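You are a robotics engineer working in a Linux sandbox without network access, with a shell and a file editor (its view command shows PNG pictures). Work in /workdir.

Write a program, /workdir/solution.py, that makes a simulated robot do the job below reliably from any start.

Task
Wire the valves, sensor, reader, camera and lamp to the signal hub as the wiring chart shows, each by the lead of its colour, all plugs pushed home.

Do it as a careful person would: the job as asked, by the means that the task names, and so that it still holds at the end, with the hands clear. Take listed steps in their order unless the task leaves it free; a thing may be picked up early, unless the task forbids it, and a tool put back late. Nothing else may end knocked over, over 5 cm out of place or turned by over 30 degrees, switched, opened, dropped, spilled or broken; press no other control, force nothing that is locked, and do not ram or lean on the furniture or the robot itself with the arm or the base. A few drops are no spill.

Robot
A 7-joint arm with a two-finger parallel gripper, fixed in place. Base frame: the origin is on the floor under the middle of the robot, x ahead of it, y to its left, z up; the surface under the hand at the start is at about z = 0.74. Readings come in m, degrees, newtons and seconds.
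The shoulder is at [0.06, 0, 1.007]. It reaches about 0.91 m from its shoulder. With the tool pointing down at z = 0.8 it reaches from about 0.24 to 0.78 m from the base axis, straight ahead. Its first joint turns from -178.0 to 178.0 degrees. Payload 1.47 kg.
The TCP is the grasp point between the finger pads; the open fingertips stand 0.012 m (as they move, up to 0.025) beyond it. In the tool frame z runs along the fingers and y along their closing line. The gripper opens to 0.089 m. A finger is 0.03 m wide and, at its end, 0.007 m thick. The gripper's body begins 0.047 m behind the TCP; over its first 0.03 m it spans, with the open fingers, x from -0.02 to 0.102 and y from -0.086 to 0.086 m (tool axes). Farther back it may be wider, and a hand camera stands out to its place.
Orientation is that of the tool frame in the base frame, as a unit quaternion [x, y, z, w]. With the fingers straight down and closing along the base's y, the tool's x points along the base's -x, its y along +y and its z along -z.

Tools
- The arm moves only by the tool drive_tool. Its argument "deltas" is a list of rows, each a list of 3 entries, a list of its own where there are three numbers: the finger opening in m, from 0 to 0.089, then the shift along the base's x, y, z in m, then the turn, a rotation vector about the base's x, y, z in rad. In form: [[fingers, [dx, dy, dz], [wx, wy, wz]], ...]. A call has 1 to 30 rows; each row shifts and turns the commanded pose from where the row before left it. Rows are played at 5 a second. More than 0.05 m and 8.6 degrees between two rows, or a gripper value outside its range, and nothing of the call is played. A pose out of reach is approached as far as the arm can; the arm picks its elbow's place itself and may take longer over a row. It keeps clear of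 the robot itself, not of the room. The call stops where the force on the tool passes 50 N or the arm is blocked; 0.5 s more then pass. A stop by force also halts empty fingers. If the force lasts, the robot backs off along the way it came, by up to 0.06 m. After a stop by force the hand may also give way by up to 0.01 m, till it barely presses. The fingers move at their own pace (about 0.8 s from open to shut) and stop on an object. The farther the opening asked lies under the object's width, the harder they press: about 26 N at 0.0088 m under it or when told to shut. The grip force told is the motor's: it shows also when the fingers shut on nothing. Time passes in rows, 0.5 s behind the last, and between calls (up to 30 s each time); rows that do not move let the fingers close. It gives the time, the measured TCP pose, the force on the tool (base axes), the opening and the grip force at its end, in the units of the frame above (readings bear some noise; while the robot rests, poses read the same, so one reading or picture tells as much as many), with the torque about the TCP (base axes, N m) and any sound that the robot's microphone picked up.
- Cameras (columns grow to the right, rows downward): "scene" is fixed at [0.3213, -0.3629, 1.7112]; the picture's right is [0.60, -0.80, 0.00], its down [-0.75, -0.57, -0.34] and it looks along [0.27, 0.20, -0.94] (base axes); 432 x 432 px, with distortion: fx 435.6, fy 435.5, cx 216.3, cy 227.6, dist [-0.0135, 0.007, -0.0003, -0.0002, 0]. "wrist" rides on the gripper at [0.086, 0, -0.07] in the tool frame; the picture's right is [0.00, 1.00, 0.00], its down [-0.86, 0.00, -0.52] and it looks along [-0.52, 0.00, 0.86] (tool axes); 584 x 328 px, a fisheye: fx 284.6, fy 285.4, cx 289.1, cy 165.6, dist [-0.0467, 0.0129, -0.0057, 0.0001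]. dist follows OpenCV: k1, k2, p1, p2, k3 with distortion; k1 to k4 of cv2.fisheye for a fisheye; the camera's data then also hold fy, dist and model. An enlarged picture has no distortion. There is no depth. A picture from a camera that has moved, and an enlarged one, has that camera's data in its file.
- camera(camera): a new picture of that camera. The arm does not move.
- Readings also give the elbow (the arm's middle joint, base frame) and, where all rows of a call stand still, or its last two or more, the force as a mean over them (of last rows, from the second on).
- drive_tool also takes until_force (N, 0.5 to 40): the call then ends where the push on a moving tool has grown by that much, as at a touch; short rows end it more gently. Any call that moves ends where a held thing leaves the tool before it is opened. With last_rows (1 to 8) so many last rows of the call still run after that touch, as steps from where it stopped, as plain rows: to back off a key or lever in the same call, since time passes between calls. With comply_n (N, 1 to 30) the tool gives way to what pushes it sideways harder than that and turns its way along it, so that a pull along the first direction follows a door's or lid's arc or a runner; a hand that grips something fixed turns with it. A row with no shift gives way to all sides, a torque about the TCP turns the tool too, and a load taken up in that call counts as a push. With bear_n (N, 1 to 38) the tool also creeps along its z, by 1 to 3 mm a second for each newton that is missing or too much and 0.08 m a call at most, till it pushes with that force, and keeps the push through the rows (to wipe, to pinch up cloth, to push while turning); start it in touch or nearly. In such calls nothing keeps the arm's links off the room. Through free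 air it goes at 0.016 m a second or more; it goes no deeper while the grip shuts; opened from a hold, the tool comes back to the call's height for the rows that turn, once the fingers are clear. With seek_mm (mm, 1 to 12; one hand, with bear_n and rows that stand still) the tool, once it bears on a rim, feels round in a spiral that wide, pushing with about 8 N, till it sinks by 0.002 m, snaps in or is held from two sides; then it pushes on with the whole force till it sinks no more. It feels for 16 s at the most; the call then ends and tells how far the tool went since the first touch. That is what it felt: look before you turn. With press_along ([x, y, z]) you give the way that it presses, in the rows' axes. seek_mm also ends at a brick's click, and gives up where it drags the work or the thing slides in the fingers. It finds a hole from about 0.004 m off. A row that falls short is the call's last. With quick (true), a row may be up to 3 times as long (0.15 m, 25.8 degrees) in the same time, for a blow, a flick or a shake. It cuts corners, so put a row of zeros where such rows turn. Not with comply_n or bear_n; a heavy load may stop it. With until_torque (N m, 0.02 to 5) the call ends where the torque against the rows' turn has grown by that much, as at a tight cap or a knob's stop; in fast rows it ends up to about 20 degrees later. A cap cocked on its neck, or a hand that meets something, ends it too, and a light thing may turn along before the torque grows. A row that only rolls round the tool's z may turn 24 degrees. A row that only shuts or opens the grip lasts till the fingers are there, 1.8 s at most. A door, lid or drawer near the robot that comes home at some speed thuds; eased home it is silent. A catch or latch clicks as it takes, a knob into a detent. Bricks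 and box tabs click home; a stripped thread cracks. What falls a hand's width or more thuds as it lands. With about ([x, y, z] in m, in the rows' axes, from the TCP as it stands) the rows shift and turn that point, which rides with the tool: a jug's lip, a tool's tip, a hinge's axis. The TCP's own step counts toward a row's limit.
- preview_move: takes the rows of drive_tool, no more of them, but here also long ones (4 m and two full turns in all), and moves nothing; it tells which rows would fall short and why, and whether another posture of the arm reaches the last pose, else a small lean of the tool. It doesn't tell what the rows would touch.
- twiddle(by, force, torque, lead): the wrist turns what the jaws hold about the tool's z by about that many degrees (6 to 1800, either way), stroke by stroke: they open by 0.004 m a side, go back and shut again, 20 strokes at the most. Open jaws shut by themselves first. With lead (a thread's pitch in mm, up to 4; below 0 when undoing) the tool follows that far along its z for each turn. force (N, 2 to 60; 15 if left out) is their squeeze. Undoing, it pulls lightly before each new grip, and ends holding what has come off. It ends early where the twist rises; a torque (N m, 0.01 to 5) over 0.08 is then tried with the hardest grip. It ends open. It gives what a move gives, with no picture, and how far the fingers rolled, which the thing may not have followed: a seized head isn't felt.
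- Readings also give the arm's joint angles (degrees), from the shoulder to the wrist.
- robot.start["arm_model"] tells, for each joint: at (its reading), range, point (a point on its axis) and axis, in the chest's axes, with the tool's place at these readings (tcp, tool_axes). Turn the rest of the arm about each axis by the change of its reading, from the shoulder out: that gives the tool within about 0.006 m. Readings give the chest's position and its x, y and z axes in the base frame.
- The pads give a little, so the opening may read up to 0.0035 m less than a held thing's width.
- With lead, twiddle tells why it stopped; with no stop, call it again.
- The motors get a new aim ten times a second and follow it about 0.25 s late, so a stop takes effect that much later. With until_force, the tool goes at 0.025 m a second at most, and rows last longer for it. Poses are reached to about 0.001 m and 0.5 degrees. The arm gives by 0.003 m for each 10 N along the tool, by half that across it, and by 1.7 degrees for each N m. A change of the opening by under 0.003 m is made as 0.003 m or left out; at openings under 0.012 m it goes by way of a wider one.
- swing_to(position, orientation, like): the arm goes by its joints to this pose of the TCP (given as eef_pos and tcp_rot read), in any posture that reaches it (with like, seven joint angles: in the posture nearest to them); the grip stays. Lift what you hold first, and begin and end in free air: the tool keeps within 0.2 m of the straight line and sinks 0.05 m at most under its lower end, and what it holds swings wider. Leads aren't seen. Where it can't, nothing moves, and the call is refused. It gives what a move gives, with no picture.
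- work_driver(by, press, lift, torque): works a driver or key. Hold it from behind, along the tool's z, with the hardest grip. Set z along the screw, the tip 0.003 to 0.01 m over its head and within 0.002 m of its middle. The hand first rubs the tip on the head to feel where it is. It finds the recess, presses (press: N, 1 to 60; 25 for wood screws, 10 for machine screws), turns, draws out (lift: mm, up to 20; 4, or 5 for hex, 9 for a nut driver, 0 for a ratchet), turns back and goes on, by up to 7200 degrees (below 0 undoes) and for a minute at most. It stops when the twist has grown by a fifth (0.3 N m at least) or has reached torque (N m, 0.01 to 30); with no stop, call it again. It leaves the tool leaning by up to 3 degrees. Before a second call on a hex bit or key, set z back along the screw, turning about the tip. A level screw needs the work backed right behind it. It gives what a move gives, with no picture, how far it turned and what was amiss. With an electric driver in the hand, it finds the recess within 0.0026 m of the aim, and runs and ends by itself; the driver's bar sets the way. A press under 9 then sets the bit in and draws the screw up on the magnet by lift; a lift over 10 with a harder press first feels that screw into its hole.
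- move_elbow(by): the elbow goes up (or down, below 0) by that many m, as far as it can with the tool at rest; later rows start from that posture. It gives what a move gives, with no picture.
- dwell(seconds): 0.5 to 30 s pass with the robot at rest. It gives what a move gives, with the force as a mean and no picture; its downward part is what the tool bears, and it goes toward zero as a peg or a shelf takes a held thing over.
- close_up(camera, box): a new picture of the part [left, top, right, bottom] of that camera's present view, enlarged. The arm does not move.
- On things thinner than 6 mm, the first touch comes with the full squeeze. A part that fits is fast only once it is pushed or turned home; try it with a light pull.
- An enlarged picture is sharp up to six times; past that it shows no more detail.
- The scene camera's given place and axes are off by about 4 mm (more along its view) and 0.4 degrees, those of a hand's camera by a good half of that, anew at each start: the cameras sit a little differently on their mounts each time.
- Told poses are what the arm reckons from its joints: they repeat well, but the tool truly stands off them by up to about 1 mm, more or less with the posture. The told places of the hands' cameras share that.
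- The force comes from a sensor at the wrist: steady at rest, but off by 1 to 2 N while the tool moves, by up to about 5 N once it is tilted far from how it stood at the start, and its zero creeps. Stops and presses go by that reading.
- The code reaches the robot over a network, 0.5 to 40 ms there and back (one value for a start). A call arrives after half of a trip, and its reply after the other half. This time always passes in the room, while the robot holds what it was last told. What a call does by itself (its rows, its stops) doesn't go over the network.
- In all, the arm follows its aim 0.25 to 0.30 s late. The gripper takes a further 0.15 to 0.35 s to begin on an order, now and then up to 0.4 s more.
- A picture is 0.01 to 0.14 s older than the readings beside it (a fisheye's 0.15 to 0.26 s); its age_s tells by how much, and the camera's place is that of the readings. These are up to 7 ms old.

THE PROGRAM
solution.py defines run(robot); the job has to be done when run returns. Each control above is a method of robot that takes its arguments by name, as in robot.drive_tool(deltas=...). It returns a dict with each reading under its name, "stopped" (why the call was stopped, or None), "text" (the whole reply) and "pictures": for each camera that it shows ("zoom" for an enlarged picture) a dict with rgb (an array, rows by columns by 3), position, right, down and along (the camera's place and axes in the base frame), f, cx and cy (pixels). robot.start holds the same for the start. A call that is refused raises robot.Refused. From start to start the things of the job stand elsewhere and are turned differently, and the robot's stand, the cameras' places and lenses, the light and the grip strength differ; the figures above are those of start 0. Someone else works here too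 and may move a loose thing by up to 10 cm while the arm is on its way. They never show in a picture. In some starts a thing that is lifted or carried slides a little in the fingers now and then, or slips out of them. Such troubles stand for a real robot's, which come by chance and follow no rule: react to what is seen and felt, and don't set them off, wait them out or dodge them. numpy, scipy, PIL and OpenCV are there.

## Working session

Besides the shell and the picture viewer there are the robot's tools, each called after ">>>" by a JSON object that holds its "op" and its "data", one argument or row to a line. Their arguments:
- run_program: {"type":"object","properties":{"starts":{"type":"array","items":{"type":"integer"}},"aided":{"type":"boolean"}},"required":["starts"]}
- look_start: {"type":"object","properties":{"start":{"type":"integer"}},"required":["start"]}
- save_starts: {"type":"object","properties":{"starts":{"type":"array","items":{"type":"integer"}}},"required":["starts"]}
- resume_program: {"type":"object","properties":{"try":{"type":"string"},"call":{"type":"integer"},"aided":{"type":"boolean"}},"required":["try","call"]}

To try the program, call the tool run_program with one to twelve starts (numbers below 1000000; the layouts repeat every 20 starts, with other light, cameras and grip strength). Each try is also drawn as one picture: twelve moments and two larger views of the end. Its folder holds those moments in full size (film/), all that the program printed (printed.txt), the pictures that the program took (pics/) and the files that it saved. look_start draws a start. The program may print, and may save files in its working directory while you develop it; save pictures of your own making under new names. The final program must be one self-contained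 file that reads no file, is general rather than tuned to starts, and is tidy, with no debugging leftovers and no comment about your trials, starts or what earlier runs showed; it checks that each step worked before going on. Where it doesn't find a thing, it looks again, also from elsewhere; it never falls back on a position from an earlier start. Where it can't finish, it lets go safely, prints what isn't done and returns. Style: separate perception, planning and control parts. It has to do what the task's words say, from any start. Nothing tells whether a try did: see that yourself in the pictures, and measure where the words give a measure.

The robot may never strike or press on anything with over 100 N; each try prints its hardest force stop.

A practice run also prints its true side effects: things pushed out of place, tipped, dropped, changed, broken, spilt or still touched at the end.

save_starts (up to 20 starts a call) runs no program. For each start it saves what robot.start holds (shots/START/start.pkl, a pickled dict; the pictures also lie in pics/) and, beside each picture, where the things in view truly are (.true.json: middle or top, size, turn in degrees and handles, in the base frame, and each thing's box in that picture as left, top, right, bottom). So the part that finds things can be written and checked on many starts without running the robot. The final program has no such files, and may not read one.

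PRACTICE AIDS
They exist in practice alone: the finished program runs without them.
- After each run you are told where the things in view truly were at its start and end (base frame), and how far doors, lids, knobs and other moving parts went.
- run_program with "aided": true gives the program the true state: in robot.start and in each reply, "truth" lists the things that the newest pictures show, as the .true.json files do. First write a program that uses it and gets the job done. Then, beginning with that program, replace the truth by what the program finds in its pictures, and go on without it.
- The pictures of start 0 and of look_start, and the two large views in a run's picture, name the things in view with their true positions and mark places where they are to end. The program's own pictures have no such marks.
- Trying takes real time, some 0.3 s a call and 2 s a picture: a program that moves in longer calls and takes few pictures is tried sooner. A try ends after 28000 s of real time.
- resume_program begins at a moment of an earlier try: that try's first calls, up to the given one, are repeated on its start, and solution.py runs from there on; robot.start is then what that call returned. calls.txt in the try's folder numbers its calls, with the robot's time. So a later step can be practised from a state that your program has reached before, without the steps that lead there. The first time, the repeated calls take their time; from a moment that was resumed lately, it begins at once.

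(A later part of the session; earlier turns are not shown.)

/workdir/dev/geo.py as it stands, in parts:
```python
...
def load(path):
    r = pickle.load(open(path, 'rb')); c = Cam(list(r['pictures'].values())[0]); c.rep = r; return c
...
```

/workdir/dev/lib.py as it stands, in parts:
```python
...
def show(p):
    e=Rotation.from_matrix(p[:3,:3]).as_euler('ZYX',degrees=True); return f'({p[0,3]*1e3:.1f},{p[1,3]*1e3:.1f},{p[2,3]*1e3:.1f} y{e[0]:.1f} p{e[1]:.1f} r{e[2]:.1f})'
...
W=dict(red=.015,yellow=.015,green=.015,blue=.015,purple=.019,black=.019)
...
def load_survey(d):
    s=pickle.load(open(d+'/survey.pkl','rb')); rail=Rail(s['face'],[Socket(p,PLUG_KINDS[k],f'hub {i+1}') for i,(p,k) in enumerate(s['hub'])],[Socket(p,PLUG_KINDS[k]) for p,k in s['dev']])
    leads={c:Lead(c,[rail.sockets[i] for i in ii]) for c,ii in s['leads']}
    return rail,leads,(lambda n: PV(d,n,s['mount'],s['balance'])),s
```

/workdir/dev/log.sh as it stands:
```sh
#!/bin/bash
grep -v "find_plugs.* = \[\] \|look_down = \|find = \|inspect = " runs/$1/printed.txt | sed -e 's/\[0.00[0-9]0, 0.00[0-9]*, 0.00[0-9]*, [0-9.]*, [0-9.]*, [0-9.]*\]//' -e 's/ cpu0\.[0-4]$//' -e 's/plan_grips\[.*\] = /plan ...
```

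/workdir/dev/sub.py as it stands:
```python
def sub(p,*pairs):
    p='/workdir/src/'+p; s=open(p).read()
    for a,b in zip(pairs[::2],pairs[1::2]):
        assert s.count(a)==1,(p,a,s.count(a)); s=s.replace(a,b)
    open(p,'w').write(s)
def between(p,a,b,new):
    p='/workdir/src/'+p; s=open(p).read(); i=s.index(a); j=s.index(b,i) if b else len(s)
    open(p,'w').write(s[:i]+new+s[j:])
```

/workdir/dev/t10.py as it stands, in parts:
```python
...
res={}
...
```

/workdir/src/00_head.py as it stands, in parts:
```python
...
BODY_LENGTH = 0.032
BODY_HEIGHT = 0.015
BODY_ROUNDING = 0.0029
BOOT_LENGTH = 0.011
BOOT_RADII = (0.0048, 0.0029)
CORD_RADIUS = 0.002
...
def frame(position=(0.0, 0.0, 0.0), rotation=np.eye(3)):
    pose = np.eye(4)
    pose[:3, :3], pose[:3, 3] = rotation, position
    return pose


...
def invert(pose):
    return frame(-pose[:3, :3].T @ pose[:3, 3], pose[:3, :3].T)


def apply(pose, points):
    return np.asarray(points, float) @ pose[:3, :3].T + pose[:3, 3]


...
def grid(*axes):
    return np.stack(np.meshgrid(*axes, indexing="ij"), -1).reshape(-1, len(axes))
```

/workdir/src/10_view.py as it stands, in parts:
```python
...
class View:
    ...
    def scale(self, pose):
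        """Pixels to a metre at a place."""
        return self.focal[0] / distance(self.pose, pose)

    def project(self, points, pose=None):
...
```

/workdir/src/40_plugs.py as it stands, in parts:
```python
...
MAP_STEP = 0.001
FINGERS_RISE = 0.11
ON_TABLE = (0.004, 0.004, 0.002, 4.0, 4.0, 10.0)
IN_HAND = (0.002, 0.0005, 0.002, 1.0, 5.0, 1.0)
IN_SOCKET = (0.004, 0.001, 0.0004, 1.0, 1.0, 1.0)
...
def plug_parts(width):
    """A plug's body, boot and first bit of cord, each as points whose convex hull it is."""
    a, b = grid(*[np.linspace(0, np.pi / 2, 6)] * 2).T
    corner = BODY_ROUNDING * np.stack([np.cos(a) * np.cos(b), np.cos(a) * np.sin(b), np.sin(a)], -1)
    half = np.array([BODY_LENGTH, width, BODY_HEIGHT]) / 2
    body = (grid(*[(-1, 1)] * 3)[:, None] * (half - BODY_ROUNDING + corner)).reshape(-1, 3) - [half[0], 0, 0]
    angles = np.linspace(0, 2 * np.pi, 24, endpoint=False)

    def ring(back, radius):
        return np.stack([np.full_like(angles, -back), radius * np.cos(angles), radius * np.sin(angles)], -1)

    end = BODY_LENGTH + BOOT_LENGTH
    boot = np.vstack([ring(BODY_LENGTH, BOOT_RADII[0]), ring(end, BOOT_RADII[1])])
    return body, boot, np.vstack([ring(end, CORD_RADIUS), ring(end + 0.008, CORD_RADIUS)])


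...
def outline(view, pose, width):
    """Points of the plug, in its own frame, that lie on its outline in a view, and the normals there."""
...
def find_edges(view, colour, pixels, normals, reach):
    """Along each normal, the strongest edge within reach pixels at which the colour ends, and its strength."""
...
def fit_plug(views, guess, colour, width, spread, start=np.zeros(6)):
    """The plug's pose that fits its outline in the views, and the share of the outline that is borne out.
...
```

View /workdir/dev/a.png

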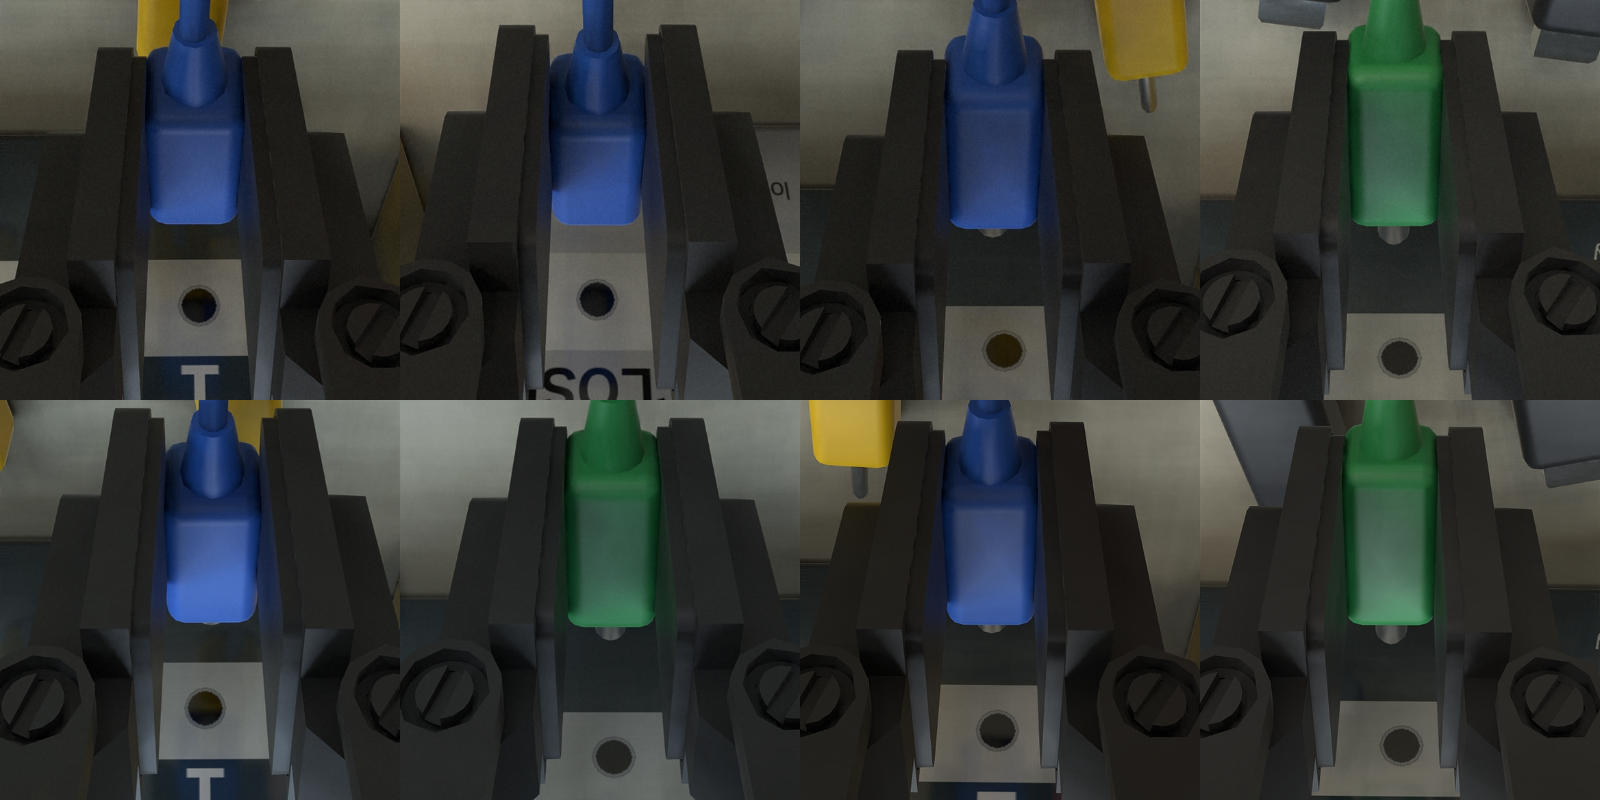

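```bash
cd /workdir && dev/log.sh 010_start1 210 | sed -n 305,345p; dev/log.sh 010_start2 210 | sed -n 513,533p
```

```text
> take [blue, (625.2,-7.1,744.7 y-24.8 p-1.7 r-0.1), Grip((605.0,0.8,767.2 y-24.8 p-5.0 r0.0) o24.5 c2.54)] [318s]
    #118 drive_tool 2 {} 1.5s t=207.1 (601.9,2.2,812.4 y-24.6 p-4.9 r0.0) F[-0.1 -0.1  0. ] o24.0 j[ -60   55   73  111  -64   63 -115] 
    #119 drive_tool 5 {'until_force': 4.0} 1.1s t=208.6 (603.0,1.2,788.3 y-25.1 p-5.0 r0.1) F[0.1 0.  0.1] o24.0 j[ -58   56   70  111  -67   61 -113] 
    #120 drive_tool 2 {} 0.7s t=209.6 (604.1,2.0,787.5 y-24.6 p-5.0 r0.0) F[0.  0.2 0. ] o24.0 j[ -58   56   70  110  -67   61 -114] 
    #121 drive_tool 2 {} 1.1s t=210.5 (603.0,1.3,786.4 y-25.1 p-5.1 r-0.0) F[ 0.  -0.3 -0.3] o24.0 j[ -58   56   70  111  -67   60 -113] 
    #122 drive_tool 2 {} 0.7s t=211.5 (603.0,1.2,787.5 y-24.6 p-5.0 r0.0) F[ 0.  -0.3 -0.1] o24.0 j[ -58   56   70  111  -67   60 -114] 
    #123 drive_tool 2 {} 0.8s t=212.5 (604.1,2.1,787.3 y-24.6 p-5.0 r0.0) F[-0.2 -0.2 -0.2] o24.0 j[ -58   56   70  110  -67   60 -114] 
    #124 drive_tool 7 {'until_force': 3.0} 2.2s t=214.6 (604.8,1.4,770.1 y-25.1 p-4.9 r0.0) F[-0.4 -0.1  0.9] o24.0 j[ -57   58   68  110  -69   60 -112] stopped in row 7: the force on the tool changed by as mu
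    #125 drive_tool 2 {} 2.2s t=215.5 (603.7,1.3,771.2 y-25.1 p-5.0 r0.1) F[0.  0.  0.3] o24.0 j[ -58   58   69  110  -69   60 -112] 
    #126 drive_tool 3 {} 3.7s t=217.3 (604.9,1.3,771.1 y-25.1 p-5.0 r0.1) F[-0.1  -0.03  0.19] o14.7 j[ -57   58   69  110  -69   60 -112] 
  take = (-19.5,0.0,28.2 y180.0 p-3.3 r180.0)
> carry [blue, (-19.5,0.0,28.2 y180.0 p-3.3 r180.0), hub 1] [332s]
    #127 drive_tool 18 {'until_force': 6.0} 17.1s t=225.9 (658.0,3.4,797.5 y0.0 p-3.1 r-0.1) F[ 0.4  0.  -0.8] o14.7 j[ -50   63   71   95  -66   68 -144] 
    #128 drive_tool 1 {} 0.9s t=226.6 (657.7,3.1,797.2 y0.0 p-3.1 r-0.1) F[ 0.18 -0.2  -0.55] o14.7 j[ -51   63   71   95  -66   68 -144] 
> aim [blue, (-19.5,0.0,28.2 y180.0 p-3.3 r180.0), hub 1] [350s]
    #129 close_up 0 {'box': [232, 178, 356, 302]} 2.0s
  fit_held_plug[pic129, (678.7,3.0,770.1 y-0.0 p0.2 r-0.1), blue, 0.0150] = [(679.1,2.2,770.5 y0.7 p-0.1 r0.0), 0.5556] cpu0.5
  aim = [(-20.0,-0.9,27.8 y179.3 p-3.0 r-179.8), (709.6,3.9,779.7 y0.0)] cpu0.5
> push_home [blue, (-20.0,-0.9,27.8 y179.3 p-3.0 r-179.8), (709.6,3.9,779.7 y0.0)] [353s]
    #130 drive_tool 3 {} 2.7s t=228.3 (666.3,5.2,806.5 y-0.5 p-3.1 r-0.1) F[-0.1 -0.2 -0.2] o14.7 j[ -49   63   71   92  -65   69 -144] 
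    #131 drive_tool 3 {} 1.8s t=229.5 (671.7,5.0,806.7 y-0.6 p-3.1 r-0.1) F[ 0.3  0.1 -0.3] o14.7 j[ -48   64   70   91  -64   70 -145] 
    #132 drive_tool 2 {} 1.9s t=230.4 (675.6,5.3,806.7 y-0.6 p-3.1 r-0.1) F[ 0.  -0.2 -0.2] o14.7 j[ -47   64   70   90  -64   70 -145] 
    #133 drive_tool 2 {} 1.9s t=231.4 (674.2,4.5,806.6 y-0.5 p-3.1 r-0.1) F[ 0.  -0.3  0. ] o14.7 j[ -48   64   70   90  -64   70 -145] 
    #134 drive_tool 2 {} 1.8s t=232.3 (674.4,5.4,805.6 y-1.0 p-2.6 r-0.1) F[ 0.  -0.1  0. ] o14.7 j[ -47   64   70   90  -64   70 -145] 
    #135 drive_tool 2 {} 1.5s t=233.3 (675.4,5.0,806.9 y-0.6 p-3.1 r-0.1) F[-0.3 -0.2 -0.5] o14.7 j[ -47   64   70   90  -64   70 -145] 
    #136 drive_tool 2 {} 0.9s t=234.3 (675.3,5.1,806.8 y-0.5 p-3.1 r-0.1) F[-0.23 -0.23 -0.53] o14.7 j[ -47   64   70   90  -64   70 -145] 
    #137 drive_tool 12 {'bear_n': 22.0} 5.8s t=237.2 (691.7,5.3,805.1 y-0.5 p-2.1 r-0.3) F[-15.65  -0.89   2.74] o14.7 j[ -43   65   68   84  -63   72 -148] heard: snap
> ease_off [[-0.23 -0.23 -0.53], [1.    0.001 0.   ]] [371s]
    #138 drive_tool 3 {} 2.1s t=238.4 (691.4,5.3,804.9 y-0.3 p-2.8 r-0.3) F[-1.67  0.73 -5.61] o14.7 j[ -44   65   68   84  -64   71 -147] 
    #139 drive_tool 3 {} 1.5s t=239.5 (691.5,5.3,804.9 y-0.3 p-2.6 r-0.3) F[-6.22  0.18 -4.08] o15.4 j[ -44   65   68   84  -64   71 -148] 
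    #140 drive_tool 3 {} 2.0s t=240.7 (691.3,5.3,804.8 y-0.3 p-3.0 r-0.3) F[-1.82  0.4  -4.02] o15.4 j[ -44   65   68   85  -64   71 -147] 
    #141 drive_tool 3 {} 1.5s t=241.8 (691.3,5.3,804.7 y-0.3 p-3.1 r-0.3) F[-1.4  -0.05 -1.34] o15.4 j[ -44   65   68   85  -64   70 -147] 
  push_home = True
> let_go [] [378s]
    #142 drive_tool 3 {} 2.0s t=243.4 (691.2,5.3,804.7 y-0.3 p-3.1 r-0.3) F[-0.3  -0.13 -0.22] o24.0 j[ -44   65   68   85  -64   70 -147] 
    #143 drive_tool 4 {} 1.1s t=244.8 (687.9,5.7,865.0 y-0.3 p-3.1 r-0.3) F[ 0.1  0.4 -0.3] o24.0 j[ -45   60   72   84  -59   75 -149] 
> gap_at [blue, (709.6,3.9,779.7 y0.0)] [381s]
    #144 close_up 0 {'box': [227, 94, 353, 220]} 1.7s
  fit_plug[[pic144], (709.6,3.9,779.7 y0.0), blue, 0.0150, ] = [(710.0,4.4,779.7 y-0.0 p0.5 r0.0), 0.9034]
  gap_at = -0.0004
> plug_in [blue] [383s]
> push_home [green, (-20.2,1.0,19.4 y-179.6 p6.5 r179.6), (707.9,-4.3,781.1 y0.0)] [463s]
    #186 drive_tool 3 {} 2.4s t=279.8 (668.3,-5.2,803.2 y0.2 p6.3 r0.1) F[-0.4  0.5  0. ] o14.8 j[ 44  80 -85  78  75  93 146] 
    #187 drive_tool 3 {} 2.0s t=281.0 (673.7,-6.1,802.2 y0.3 p6.4 r0.5) F[-0.4  0.3  0.1] o14.8 j[ 42  80 -86  76  77  94 147] 
    #188 drive_tool 2 {} 1.1s t=281.9 (676.0,-5.2,802.3 y0.8 p6.4 r0.5) F[ 0.   0.2 -0.3] o14.8 j[ 42  80 -86  75  77  94 146] 
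    #189 drive_tool 2 {} 1.2s t=282.9 (677.4,-5.8,803.1 y0.3 p6.9 r0.4) F[ 0.   0.  -0.2] o14.8 j[ 41  80 -86  74  76  94 148] 
    #190 drive_tool 2 {} 1.2s t=283.8 (676.0,-5.3,803.4 y0.3 p6.4 r0.5) F[ 0.1  0.2 -0.6] o14.8 j[ 42  80 -86  75  77  94 147] 
    #191 drive_tool 2 {} 1.2s t=284.8 (676.5,-6.2,802.1 y0.8 p6.4 r0.5) F[-0.3  0.5 -0.3] o14.8 j[ 42  80 -86  75  76  94 146] 
    #192 drive_tool 2 {} 0.9s t=285.7 (676.5,-6.2,802.3 y0.8 p6.4 r0.5) F[-0.3   0.53 -0.31] o14.8 j[ 42  80 -86  75  76  94 146] 
    #193 drive_tool 12 {'bear_n': 22.0} 3.5s t=288.6 (689.6,-4.7,802.8 y0.9 p7.3 r0.7) F[-16.89   2.93   5.49] o14.8 j[ 38  80 -84  68  76  95 149] 
> ease_off [[-0.3   0.53 -0.31], [1. 0. 0.]] [477s]
    #194 drive_tool 3 {} 1.3s t=289.8 (689.3,-4.6,802.5 y1.0 p6.6 r0.6) F[-6.75  1.38 -0.13] o14.8 j[ 39  80 -84  70  76  94 149] 
    #195 drive_tool 3 {} 1.0s t=290.9 (689.2,-4.6,802.4 y1.0 p6.4 r0.6) F[-4.1   1.47 -0.68] o14.8 j[ 39  80 -84  70  76  94 148] 
    #196 drive_tool 3 {} 1.2s t=292.1 (689.2,-4.6,802.4 y0.9 p6.4 r0.5) F[-2.96  0.35 -1.07] o14.8 j[ 39  80 -84  70  76  94 148] 
  push_home = True
> let_go [] [480s]
    #197 drive_tool 3 {} 1.6s t=293.4 (689.6,-4.8,803.7 y0.9 p6.4 r0.5) F[-0.52  0.21 -0.43] o22.7 j[ 39  80 -84  70  76  94 148] 
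    #198 drive_tool 5 {} 1.1s t=295.0 (696.3,-4.7,863.8 y0.9 p6.3 r0.5) F[-0.4  0.  -0.1] o22.7 j[ 36  75 -86  64  72  98 151] 
> gap_at [green, (707.9,-4.3,781.1 y0.0)] [483s]
    #199 close_up 0 {'box': [223, 99, 353, 229]} 1.6s
  fit_plug[[pic199], (707.9,-4.3,781.1 y0.0), green, 0.0150, ] = [(705.8,-3.1,781.1 y2.8 p-0.1 r-0.6), 0.5639]
  gap_at = 0.0021
```

```bash
cd /workdir && cat dev/kin.py; python -c "
import pickle
s=pickle.load(open('shots/0/start.pkl','rb'))
import json
print(json.dumps(s['arm_model'],default=str)[:2500]); print(s['text'][-700:])"
```

```text
from geo import *
DOWN = np.diag([-1.0, 1.0, -1.0])
def orient(yaw=0.0, lean=0.0, roll=0.0):
    return Rot.from_euler('ZXY', [yaw, roll, -lean], degrees=True).as_matrix() @ DOWN
class Kin:
    def __init__(s, st):
        m = st['arm_model']; s.q0 = np.radians(m['at']); s.lim = np.radians(m['range'])
        C = np.array(st['chest axes']).T; o = np.array(st['chest position'])
        s.P = np.array(m['point']) @ C.T + o; s.A = np.array(m['axis']) @ C.T; s.A /= np.linalg.norm(s.A, axis=1)[:, None]
        s.p = np.array(st['eef_pos']); s.R = Rot.from_quat(st['tcp_rot']).as_matrix()
    def fk(s, q):
        R = np.eye(3); t = np.zeros(3); P = []; A = []
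        for p, a, d in zip(s.P, s.A, q - s.q0):
            P.append(R @ p + t); A.append(R @ a)
            Ri = cv2.Rodrigues(a * d)[0]; t = t + R @ (p - Ri @ p); R = R @ Ri
        p = R @ s.p + t; P = np.array(P); A = np.array(A)
        return p, R @ s.R, np.vstack([np.cross(A, p - P).T, A.T]), P
    def ik(s, p, R, q, fix=None):
        q = q.copy()
        for _ in range(80):
            pp, RR, J, P = s.fk(q); e = np.r_[p - pp, 0.3 * cv2.Rodrigues(R @ RR.T)[0].ravel()]; J[3:] *= 0.3
            if fix is not None: J[:, fix] = 0
            if np.linalg.norm(e) < 1e-4: break
            d = J.T @ np.linalg.solve(J @ J.T + 1e-4 * np.eye(6), e); q += d * min(1, 0.3 / abs(d).max())
        return q, np.linalg.norm(e), P[3]
if __name__ == '__main__':
    K = Kin(pickle.load(open('../shots/0/start.pkl', 'rb')))
    np.set_printoptions(precision=0)
    for lean in (12, 20, 28):
      for x, y, yaw in [(.68, -.47, 0), (.68, -.40, 0), (.68, -.1, 0), (.68, .3, 0), (.64, .0, 35), (.64, .1, 35), (.55, -.4, 35), (.6, -.1, -30), (.6, .15, -30)]:
        out = []
        for q0 in ([90, -45, -100, 120, -70, 50, -130], [100, -85, -85, 120, -90, 60, -130], [-90, -45, 100, 120, 70, 50, 130],[-100, -85, 85, 120, 90, 60, 130]):
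            q, e, el = K.ik(np.array([x, y, .785]), orient(yaw, lean), np.radians(q0), fix=1)
            out.append(f'j7={np.degrees(q[6]):5.0f} j4={np.degrees(q[3]):4.0f} j6={np.degrees(q[5]):4.0f}' if e < 1e-3 else '         --          ')
        print(lean, (x, y, yaw), ' | '.join(out))
{"at": [81.56, -40.3, -66.29, 118.76, -36.75, 81.99, -152.68], "range": [[-175.0, 175.0], [-116.0, 118.0], [-175.0, 175.0], [-3.0, 181.0], [-175.0, 175.0], [-95.0, 178.0], [-175.0, 175.0]], "point": [[0.06, 0.0, 0.0], [0.06, 0.0, 0.0], [0.0322, -0.1874, 0.2235], [0.0821, -0.1786, 0.2371], [0.4122, -0.0595, 0.251], [0.4122, -0.0595, 0.251], [0.4797, -0.0245, 0.1541]], "axis": [[0.0, 0.0, 1.0], [-0.9892, 0.1467, 0.0], [-0.0949, -0.6397, 0.7627], [-0.2954, 0.7498, 0.5921], [0.879, 0.4561, -0.139], [-0.4606, 0.8876, -0.0005], [0.0006, -0.0003, -1.0]], "slides": [false, false, false, false, false, false, false], "tcp": [0.4798, -0.0246, 0.0043], "tool_axes": [[-1.0, -0.0019, -0.0006], [-0.0019, 1.0, -0.0003], [0.0006, -0.0003, -1.0]]}
time_s: 0.0
eef_pos: [0.4798, -0.0244, 1.0114]
tcp_rot: [-0.001, 1.0, 0.0, 0.0]
force: [0.0, 0.0, 0.0]
moment: [0.0, 0.0, 0.0]
opening: 0.0887
grip_force: 0.0
joint angles: [81.6, -40.3, -66.3, 118.8, -36.8, 82.0, -152.7]
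elbow: [0.0821, -0.1789, 1.244]
chest position: [-0.0001, 0.0001, 1.007]
chest axes: [[1.0, 0.0004, 0.0], [-0.0004, 1.0, 0.0], [0.0, 0.0, 1.0]]
```

```bash
cd /workdir/dev && python - <<'E'
from sub import *
sub('00_head.py','BODY_ROUNDING = 0.0029','BODY_ROUNDING = 0.0032','BOOT_RADII = (0.0048, 0.0029)','BOOT_RADII = (0.0047, 0.0028)')
sub('40_plugs.py',"    half = np.array([BODY_LENGTH, width, BODY_HEIGHT]) / 2\n    body = (grid(*[(-1, 1)] * 3)[:, None] * (half - BODY_ROUNDING + corner)).reshape(-1, 3) - [half[0], 0, 0]",
"    core = np.array([BODY_LENGTH, width, BODY_HEIGHT]) / 2 - BODY_ROUNDING - SHADED_RIM\n    body = (grid(*[(-1, 1)] * 3)[:, None] * (core + corner)).reshape(-1, 3) - [BODY_LENGTH / 2, 0, 0]",
"FINGERS_RISE = 0.11\n","FINGERS_RISE = 0.11\nSHADED_RIM = 0.0001\n")
E
python t10.py
```

```text
['side', 'front', 'rear', 'fcorner', 'rcorner', 'boot', 'bend']
('black', 'above', '1') 2 [-0.33  0.01  0.25  0.07  0.22 -0.08  0.07]
('black', 'above', '2') 2 [-0.26  0.01  0.18  0.07  0.18 -0.11  0.06]
('black', 'above', '5') 2 [ 0.06  0.02  0.37 -0.01  0.2  -0.13  0.03]
('black', 'hover', '1') 1 [-0.03  0.02  0.13  0.08  0.23 -0.15  0.1 ]
('black', 'hover', '2') 1 [-0.05  0.06  0.05  0.1   0.13 -0.17  0.07]
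('black', 'hover', '5') 1 [-0.06  0.01  0.08  0.09  0.19 -0.14  0.1 ]
('blue', 'above', '1') 4 [-0.05  0.04  0.39  0.06  0.16  0.05  0.05]
('blue', 'above', '2') 3 [-0.01  0.01  0.29  0.04  0.1   0.05 -0.05]
('blue', 'above', '5') 3 [-0.12  0.03  0.49  0.08  0.16  0.11  0.11]
('blue', 'hover', '1') 4 [0.04 0.03 0.16 0.11 0.24 0.16 0.05]
('blue', 'hover', '2') 3 [-0.01 -0.01 -0.01  0.05  0.02  0.03 -0.19]
('blue', 'hover', '5') 3 [0.06 0.04 0.37 0.11 0.3  0.22 0.14]
('green', 'above', '1') 2 [-0.04  0.02  0.17  0.03  0.08  0.02  0.02]
('green', 'above', '2') 2 [ 0.03 -0.22  0.37  0.02  0.06  0.03  0.01]
('green', 'above', '5') 3 [ 0.06  0.04  0.2   0.03  0.09  0.02 -0.16]
('green', 'hover', '1') 2 [-0.04  0.02  0.19  0.06  0.21  0.03  0.1 ]
('green', 'hover', '2') 2 [-0.05 -0.    0.14  0.06  0.14  0.01  0.11]
('green', 'hover', '5') 2 [-0.02  0.01  0.21  0.07  0.2   0.02  0.11]
('purple', 'above', '1') 2 [-0.22  0.04  0.27  0.1   0.11  0.2   0.11]
('purple', 'above', '2') 2 [-0.33  0.03  0.13  0.07  0.1   0.11  0.02]
('purple', 'above', '5') 2 [-0.22  0.04  0.31  0.1   0.16  0.18  0.17]
('purple', 'hover', '1') 1 [-0.04  0.03  0.5   0.09  0.18  0.29  0.05]
('purple', 'hover', '2') 1 [0.01 0.03 0.6  0.14 0.28 0.35 0.14]
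('purple', 'hover', '5') 1 [0.02 0.03 0.48 0.15 0.19 0.33 0.08]
('red', 'above', '1') 2 [-0.08  0.02  0.25  0.04  0.17 -0.    0.07]
('red', 'above', '2') 2 [-0.08  0.02  0.23  0.03  0.11  0.04  0.01]
('red', 'above', '5') 3 [-0.02  0.03  0.21  0.05  0.12  0.05  0.05]
('red', 'hover', '1') 1 [-0.1   0.    0.11  0.06  0.06  0.14  0.04]
('red', 'hover', '2') 1 [-0.1  -0.01 -0.01  0.01  0.08  0.19  0.04]
('red', 'hover', '5') 1 [-0.04  0.03  0.46  0.1   0.19  0.19  0.21]
('yellow', 'above', '1') 3 [-0.03  0.04  0.36 -0.04  0.16  0.15 -0.06]
('yellow', 'above', '2') 2 [ 0.04  0.04  0.31  0.02  0.24  0.16 -0.16]
('yellow', 'above', '5') 2 [ 0.33  0.04  0.72 -0.08  0.24  0.18  0.  ]
('yellow', 'hover', '1') 1 [-0.03  0.03  0.56  0.04  0.29  0.35  0.07]
('yellow', 'hover', '2') 1 [-0.09  0.06  0.43 -0.    0.2   0.23  0.02]
('yellow', 'hover', '5') 1 [-0.01  0.02  0.68  0.04  0.29  0.39  0.13]
```

```bash
cd /workdir/dev && python - <<'E'
from sub import *
sub('00_head.py','BODY_ROUNDING = 0.0032','BODY_ROUNDING = 0.003','BOOT_RADII = (0.0047, 0.0028)','BOOT_RADII = (0.00475, 0.00285)')
E
cat >> t10.py <<'E'
for kind in ('above','hover'): print(kind,np.nanmedian([x for k in res if k[1]==kind for x in res[k]],0).round(2))
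E
python t10.py | tail -2
cat > t11.py <<'E'
from lib import *
import re
def pose(x,y,z,yaw=0,p=0,r=0): return frame(np.array([x,y,z])/1e3,Rotation.from_euler('ZYX',[yaw,p,r],degrees=True).as_matrix())
def parse(t): return pose(*map(float,re.findall(r'-?[\d.]+',t)))
ims=[]
for run in ('010_start1','010_start2','010_start5'):
    d='../runs/'+run; rail,leads,V,s=load_survey(d)
    for l in open(d+'/printed.txt'):
        m=re.match(r'  fit_held_plug\[pic(\d+), \((.*?)\), (\w+), .*= \[\((.*?)\), ([\d.]+)\]',l)
        if not m: continue
        v=V(int(m[1])); g=parse(m[2]); c=m[3]
        f,q=fit_plug([v],g,c,W[c],(.002,.001,.002,1,5,1))
        pts,n=outline(v,f,W[c]); px=v.project(apply(f,pts)); e,st=find_edges(v,c,px,n,5); miss=((e-px)*n).sum(1)/v.scale(f)*1e3
        print(run,m[1],c,show(invert(g)@f),round(q,2),'strength pct',np.percentile(st,[10,25,50,75]).round(3),'miss',np.percentile(abs(miss),[50,75,90]).round(2))
        im=np.clip(v.rgb*1.6,0,255).astype(np.uint8)
        for u,w,k in zip(px,e,st):
            cv2.circle(im,(int(u[0]*16),int(u[1]*16)),16,(255,0,255),-1,cv2.LINE_AA,4); cv2.circle(im,(int(w[0]*16),int(w[1]*16)),16,(255,255,0) if k>.06 else (255,0,0),-1,cv2.LINE_AA,4)
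        ims.append(im[:400,150:430,::-1])
cv2.imwrite('a.png',np.vstack([np.hstack(ims[:5]),np.hstack(ims[5:10])]))
E
python t11.py
```

```text
above [-0.03  0.01  0.13 -0.04  0.01 -0.01 -0.03]
hover [-0.04  0.01 -0.05 -0.01  0.04  0.07  0.02]
010_start1 85 blue (1.6,-0.9,0.3 y0.1 p-2.5 r-0.0) 0.6 strength pct [0.015 0.02  0.426 0.928] miss [0.1  0.26 0.5 ]
010_start1 106 blue (0.1,-1.0,1.6 y0.2 p-1.3 r0.0) 0.44 strength pct [0.026 0.037 0.175 0.529] miss [0.13 0.31 0.59]
010_start1 129 blue (-0.5,-1.1,1.4 y0.1 p-0.8 r0.1) 0.55 strength pct [0.017 0.023 0.395 0.681] miss [0.08 0.18 0.44]
010_start1 160 blue (0.8,-1.1,0.9 y0.2 p-0.8 r-0.1) 0.51 strength pct [0.022 0.027 0.268 0.528] miss [0.12 0.4  0.53]
010_start1 220 green (0.0,-0.9,1.4 y0.0 p-6.5 r-0.0) 0.78 strength pct [0.075 0.236 0.374 0.557] miss [0.07 0.18 0.39]
010_start2 85 blue (-0.3,1.0,1.3 y0.0 p-1.1 r-0.1) 0.42 strength pct [0.017 0.029 0.165 0.876] miss [0.14 0.34 0.62]
010_start2 113 blue (0.0,0.9,2.9 y-0.1 p-0.4 r0.0) 0.5 strength pct [0.017 0.022 0.291 0.795] miss [0.06 0.19 0.52]
010_start2 185 green (-0.5,1.0,2.5 y-0.2 p-3.5 r-0.2) 0.76 strength pct [0.044 0.125 0.431 0.763] miss [0.06 0.12 0.18]
010_start5 65 blue (0.3,-1.3,1.3 y0.5 p-1.7 r-0.2) 0.45 strength pct [0.018 0.023 0.374 0.772] miss [0.13 0.4  0.61]
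010_start5 85 blue (-1.5,-1.1,1.9 y-0.4 p0.5 r-0.2) 0.45 strength pct [0.023 0.033 0.249 0.634] miss [0.08 0.37 0.61]
010_start5 177 green (0.4,-1.4,2.0 y0.4 p-8.5 r0.1) 0.76 strength pct [0.061 0.161 0.423 0.703] miss [0.08 0.19 0.33]
```

View /workdir/dev/a.png

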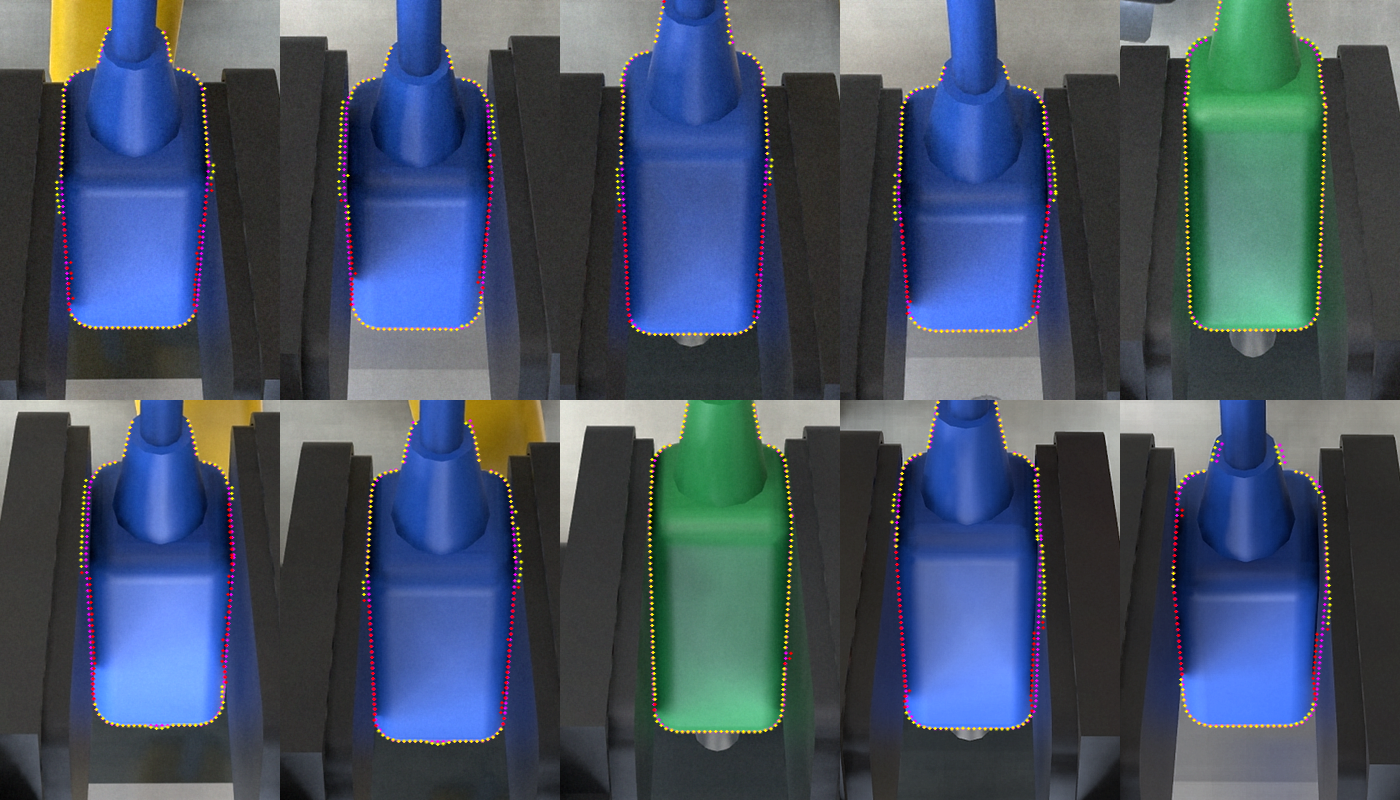

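```bash
cd /workdir && grep -h -i -B1 -A3 "snap\|seek\|pop" runs/00[2-8]*/printed.txt | cut -c1-420 | head -60; ls runs/008_start0 | head -30
```

```text
GO [ 0.6863 -0.1127  0.8035] 1.86 time_s: 46.4 | eef_pos: [0.6804, -0.1132, 0.8038] | tcp_rot: [0.002, 0.985, 0.001, 0.17] | force: [-15.6, 2.6, 5.8] | moment: [0.08, 0.17, 0.09] | opening: 0.0192 | grip_force: 26.1 | joint angles: [-138.1, -59.0, 113.5, 102.1, 79.3, 51.5, 123.7] |  [] None
GO [ 0.6883 -0.1127  0.8035] 2.01 time_s: 47.2 | eef_pos: [0.6841, -0.1133, 0.8037] | tcp_rot: [0.002, 0.985, 0.0, 0.171] | force: [-10.7, 0.7, 2.2] | moment: [0.03, 0.13, 0.08] | opening: 0.0192 | grip_force: 26.3 | joint angles: [-138.5, -59.3, 113.7, 101.3, 79.3, 51.5, 124.0] |  ['heard: snap'] None
ZOOM in 3.89 3.60 times; it has an f, cx and cy of its own
GO [ 0.6863 -0.1127  0.8035] 1.82 time_s: 47.9 | eef_pos: [0.684, -0.1133, 0.8036] | tcp_rot: [0.002, 0.985, 0.0, 0.173] | force: [-5.9, 0.2, 1.1] | moment: [0.01, 0.1, 0.04] | opening: 0.0192 | grip_force: 26.0 | joint angles: [-138.4, -59.3, 113.7, 101.5, 79.6, 51.2, 123.8] |  [] None
GO [ 0.6843 -0.1127  0.8035] 1.91 time_s: 48.7 | eef_pos: [0.684, -0.1132, 0.8036] | tcp_rot: [0.002, 0.985, -0.001, 0.175] | force: [-2.5, -0.9, -0.1] | moment: [-0.01, 0.04, 0.01] | opening: 0.0192 | grip_force: 25.9 | joint angles: [-138.3, -59.2, 113.7, 101.7, 79.8, 51.0, 123.6] |  [] None
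--
[{'name': 'black plug', 'centre': [0.67, -0.084, 0.747], 'size': [0.019, 0.015, 0.052], 'yaw': -88.0, 'tilt': 90, 'foot_top_z': [0.74, 0.755]}, {'name': 'black plug', 'centre': [0.682, -0.114, 0.78], 'size': [0.019, 0.015, 0.052], 'yaw': -90.0, 'tilt': 90, 'foot_top_z': [0.772, 0.788]}]
CALL 24.8 time_s: 48.9 | eef_pos: [0.6853, -0.114, 0.8056] | tcp_rot: [0.0, 0.99, 0.008, 0.141] | force: [-1.0, 0.2, 0.2] | mean force: [-8.84, 1.38, 3.07] | moment: [-0.02, -0.02, 0.0] | opening: 0.0192 | grip_force: 26.1 | joint angles: [-140.4, -60.3, 113.0, 97.9, 75.6, 56.2, 127.0] | elbow: [0.2951, 0.131, 1.135] | joints allow a turn about the tool's z of: [50.0, -320.0] | the tool went since the first touch: [0
time_s: 49.9 | eef_pos: [0.6853, -0.114, 0.8056] | tcp_rot: [0.0, 0.99, 0.008, 0.141] | force: [-1.2, 0.2, 0.1] | mean force: [-1.15, 0.24, 0.28] | moment: [0.01, -0.02, 0.01] | opening: 0.0192 | grip_force: 26.0 | 
CALL 1.6 time_s: 50.6 | eef_pos: [0.6852, -0.1139, 0.8055] | tcp_rot: [0.0, 0.99, 0.007, 0.143] | force: [3.2, -0.7, -1.3] | moment: [-0.03, -0.06, -0.03] | opening: 0.0192 | grip_force: 26.1 | joint angles: [-140.2, -60.2, 113.0, 98.1, 75.7, 55.9, 126.9] | elbow: [0.2941, 0.132, 1.1351] | joints allow a turn about the tool's z of: [50.0, -320.0] | chest position: [-0.0, 0.0001, 1.007] | chest axes: [[1.0, 0.0, -0.00
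CALL 4.9 time_s: 52.4 | eef_pos: [0.6637, -0.114, 0.8052] | tcp_rot: [0.0, 0.99, 0.008, 0.141] | force: [0.0, 0.1, -0.1] | moment: [0.02, 0.03, 0.01] | opening: 0.0192 | grip_force: 26.3 | joint angles: [-137.4, -58.3, 111.9, 103.2, 76.2, 55.1, 124.6] | elbow: [0.2841, 0.1399, 1.144] | joints allow a turn about the tool's z of: [50.0, -320.0] | chest position: [-0.0001, 0.0001, 1.007] | chest axes: [[1.0, 0.0, 0.0], 
GO [ 0.6723 -0.1102  0.805 ] 2.92 time_s: 54.5 | eef_pos: [0.6722, -0.1096, 0.8052] | tcp_rot: [-0.002, 0.985, 0.0, 0.174] | force: [-0.2, 0.2, -0.3] | mean force: [-0.02, 0.1, -0.15] | moment: [0.01, 0.0, 0.0] | opening: 0.0189 | grip_force: 26.2 | joint angles: [-136.1, -58.2, 112.7, 104.7, 80.3, 50.9, 122.1] |  [] None
CAM w1 2.5 taken
[{'name': 'black plug', 'centre': [0.675, -0.084, 0.747], 'size': [0.019, 0.015, 0.052], 'yaw': -92.0, 'tilt': 90, 'foot_top_z': [0.74, 0.755]}, {'name': 'black plug', 'centre': [0.681, -0.111, 0.782], 'size': [0.019, 0.015, 0.052], 'yaw': -90.0, 'tilt': 89, 'foot_top_z': [0.774, 0.79]}]
CALL 19.8 time_s: 61.0 | eef_pos: [0.6854, -0.1138, 0.8057] | tcp_rot: [0.001, 0.99, 0.006, 0.14] | force: [-1.4, 0.3, -0.4] | mean force: [-8.76, 1.06, 0.13] | moment: [-0.02, -0.04, 0.03] | opening: 0.0192 | grip_force: 26.0 | joint angles: [-140.2, -60.7, 112.5, 97.8, 75.8, 56.6, 127.3] | elbow: [0.295, 0.1329, 1.1331] | joints allow a turn about the tool's z of: [40.0, -320.0] | the tool went since the first touc
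time_s: 62.0 | eef_pos: [0.6854, -0.1138, 0.8057] | tcp_rot: [0.001, 0.99, 0.007, 0.14] | force: [-1.5, 0.2, -0.3] | mean force: [-1.54, 0.33, -0.21] | moment: [0.0, -0.06, 0.02] | opening: 0.0192 | grip_force: 25.9 | 
CALL 1.6 time_s: 62.7 | eef_pos: [0.6853, -0.1137, 0.8057] | tcp_rot: [0.001, 0.99, 0.006, 0.142] | force: [3.3, -0.8, -1.6] | moment: [-0.02, -0.08, -0.02] | opening: 0.0192 | grip_force: 26.2 | joint angles: [-140.0, -60.6, 112.5, 98.0, 76.0, 56.3, 127.1] | elbow: [0.294, 0.133, 1.1331] | joints allow a turn about the tool's z of: [40.0, -320.0] | chest position: [-0.0, 0.0001, 1.007] | chest axes: [[1.0, 0.0, -0.0
CALL 4.6 time_s: 64.5 | eef_pos: [0.6646, -0.1138, 0.8057] | tcp_rot: [0.001, 0.99, 0.007, 0.14] | force: [0.0, 0.3, -0.2] | moment: [-0.03, 0.01, -0.01] | opening: 0.0192 | grip_force: 26.2 | joint angles: [-137.3, -58.8, 111.5, 103.0, 76.4, 55.5, 124.9] | elbow: [0.285, 0.141, 1.142] | joints allow a turn about the tool's z of: [50.0, -320.0] | chest position: [-0.0001, 0.0001, 1.007] | chest axes: [[1.0, 0.0, 0.0]
GO [ 0.6723 -0.1117  0.8025] 3.32 time_s: 66.6 | eef_pos: [0.6713, -0.1117, 0.8022] | tcp_rot: [-0.001, 0.985, -0.002, 0.175] | force: [-0.1, 0.1, -0.2] | mean force: [-0.05, 0.15, -0.13] | moment: [0.0, 0.01, 0.01] | opening: 0.0189 | grip_force: 26.0 | joint angles: [-136.1, -58.8, 112.6, 104.8, 81.1, 50.9, 121.7] |  [] None
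CAM w1 2.3 taken
[{'name': 'black plug', 'centre': [0.679, -0.083, 0.747], 'size': [0.019, 0.015, 0.052], 'yaw': -96.0, 'tilt': 90, 'foot_top_z': [0.74, 0.755]}, {'name': 'black plug', 'centre': [0.68, -0.113, 0.779], 'size': [0.019, 0.015, 0.052], 'yaw': -90.0, 'tilt': 89, 'foot_top_z': [0.771, 0.787]}]
CALL 6.2 time_s: 69.2 | eef_pos: [0.6844, -0.1133, 0.804] | tcp_rot: [0.001, 0.986, 0.0, 0.169] | force: [-20.7, 3.3, 8.2] | mean force: [-15.61, 2.46, 6.1] | moment: [0.06, 0.15, 0.09] | opening: 0.0192 | grip_force: 25.7 | joint angles: [-138.3, -60.3, 112.9, 100.9, 79.9, 52.5, 124.0] | elbow: [0.2901, 0.1399, 1.1349] | joints allow a turn about the tool's z of: [50.0, -320.0] | chest position: [-0.0005, -0.0001, 1
time_s: 70.2 | eef_pos: [0.6844, -0.1133, 0.804] | tcp_rot: [0.001, 0.986, 0.0, 0.169] | force: [-20.9, 3.2, 8.1] | mean force: [-20.94, 3.27, 8.16] | moment: [0.05, 0.12, 0.1] | opening: 0.0192 | grip_force: 26.0 | 
CALL 2.0 time_s: 71.0 | eef_pos: [0.6843, -0.1133, 0.8039] | tcp_rot: [0.002, 0.985, 0.001, 0.171] | force: [-16.6, 2.2, 6.7] | moment: [0.02, 0.11, 0.08] | opening: 0.0192 | grip_force: 25.7 | joint angles: [-138.2, -60.2, 112.9, 101.1, 80.2, 52.4, 123.8] | elbow: [0.2889, 0.1399, 1.1351] | joints allow a turn about the tool's z of: [50.0, -320.0] | chest position: [-0.0004, -0.0002, 1.007] | chest axes: [[1.0, 0.0,
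CALL 4.4 time_s: 72.7 | eef_pos: [0.6704, -0.1118, 0.8027] | tcp_rot: [0.001, 0.985, -0.001, 0.175] | force: [0.1, 0.3, -0.3] | moment: [-0.03, 0.03, -0.01] | opening: 0.0192 | grip_force: 26.1 | joint angles: [-135.9, -58.8, 112.3, 105.0, 81.3, 51.1, 121.7] | elbow: [0.2811, 0.1473, 1.142] | joints allow a turn about the tool's z of: [50.0, -320.0] | chest position: [0.0001, -0.0, 1.0068] | chest axes: [[1.0, 0.0, 0
ZOOM held 2.21 3.60 times; it has an f, cx and cy of its own
calls.txt
film
film.png
held.pkl
pics
printed.txt
solution.py
w0.pkl
w1.pkl
```

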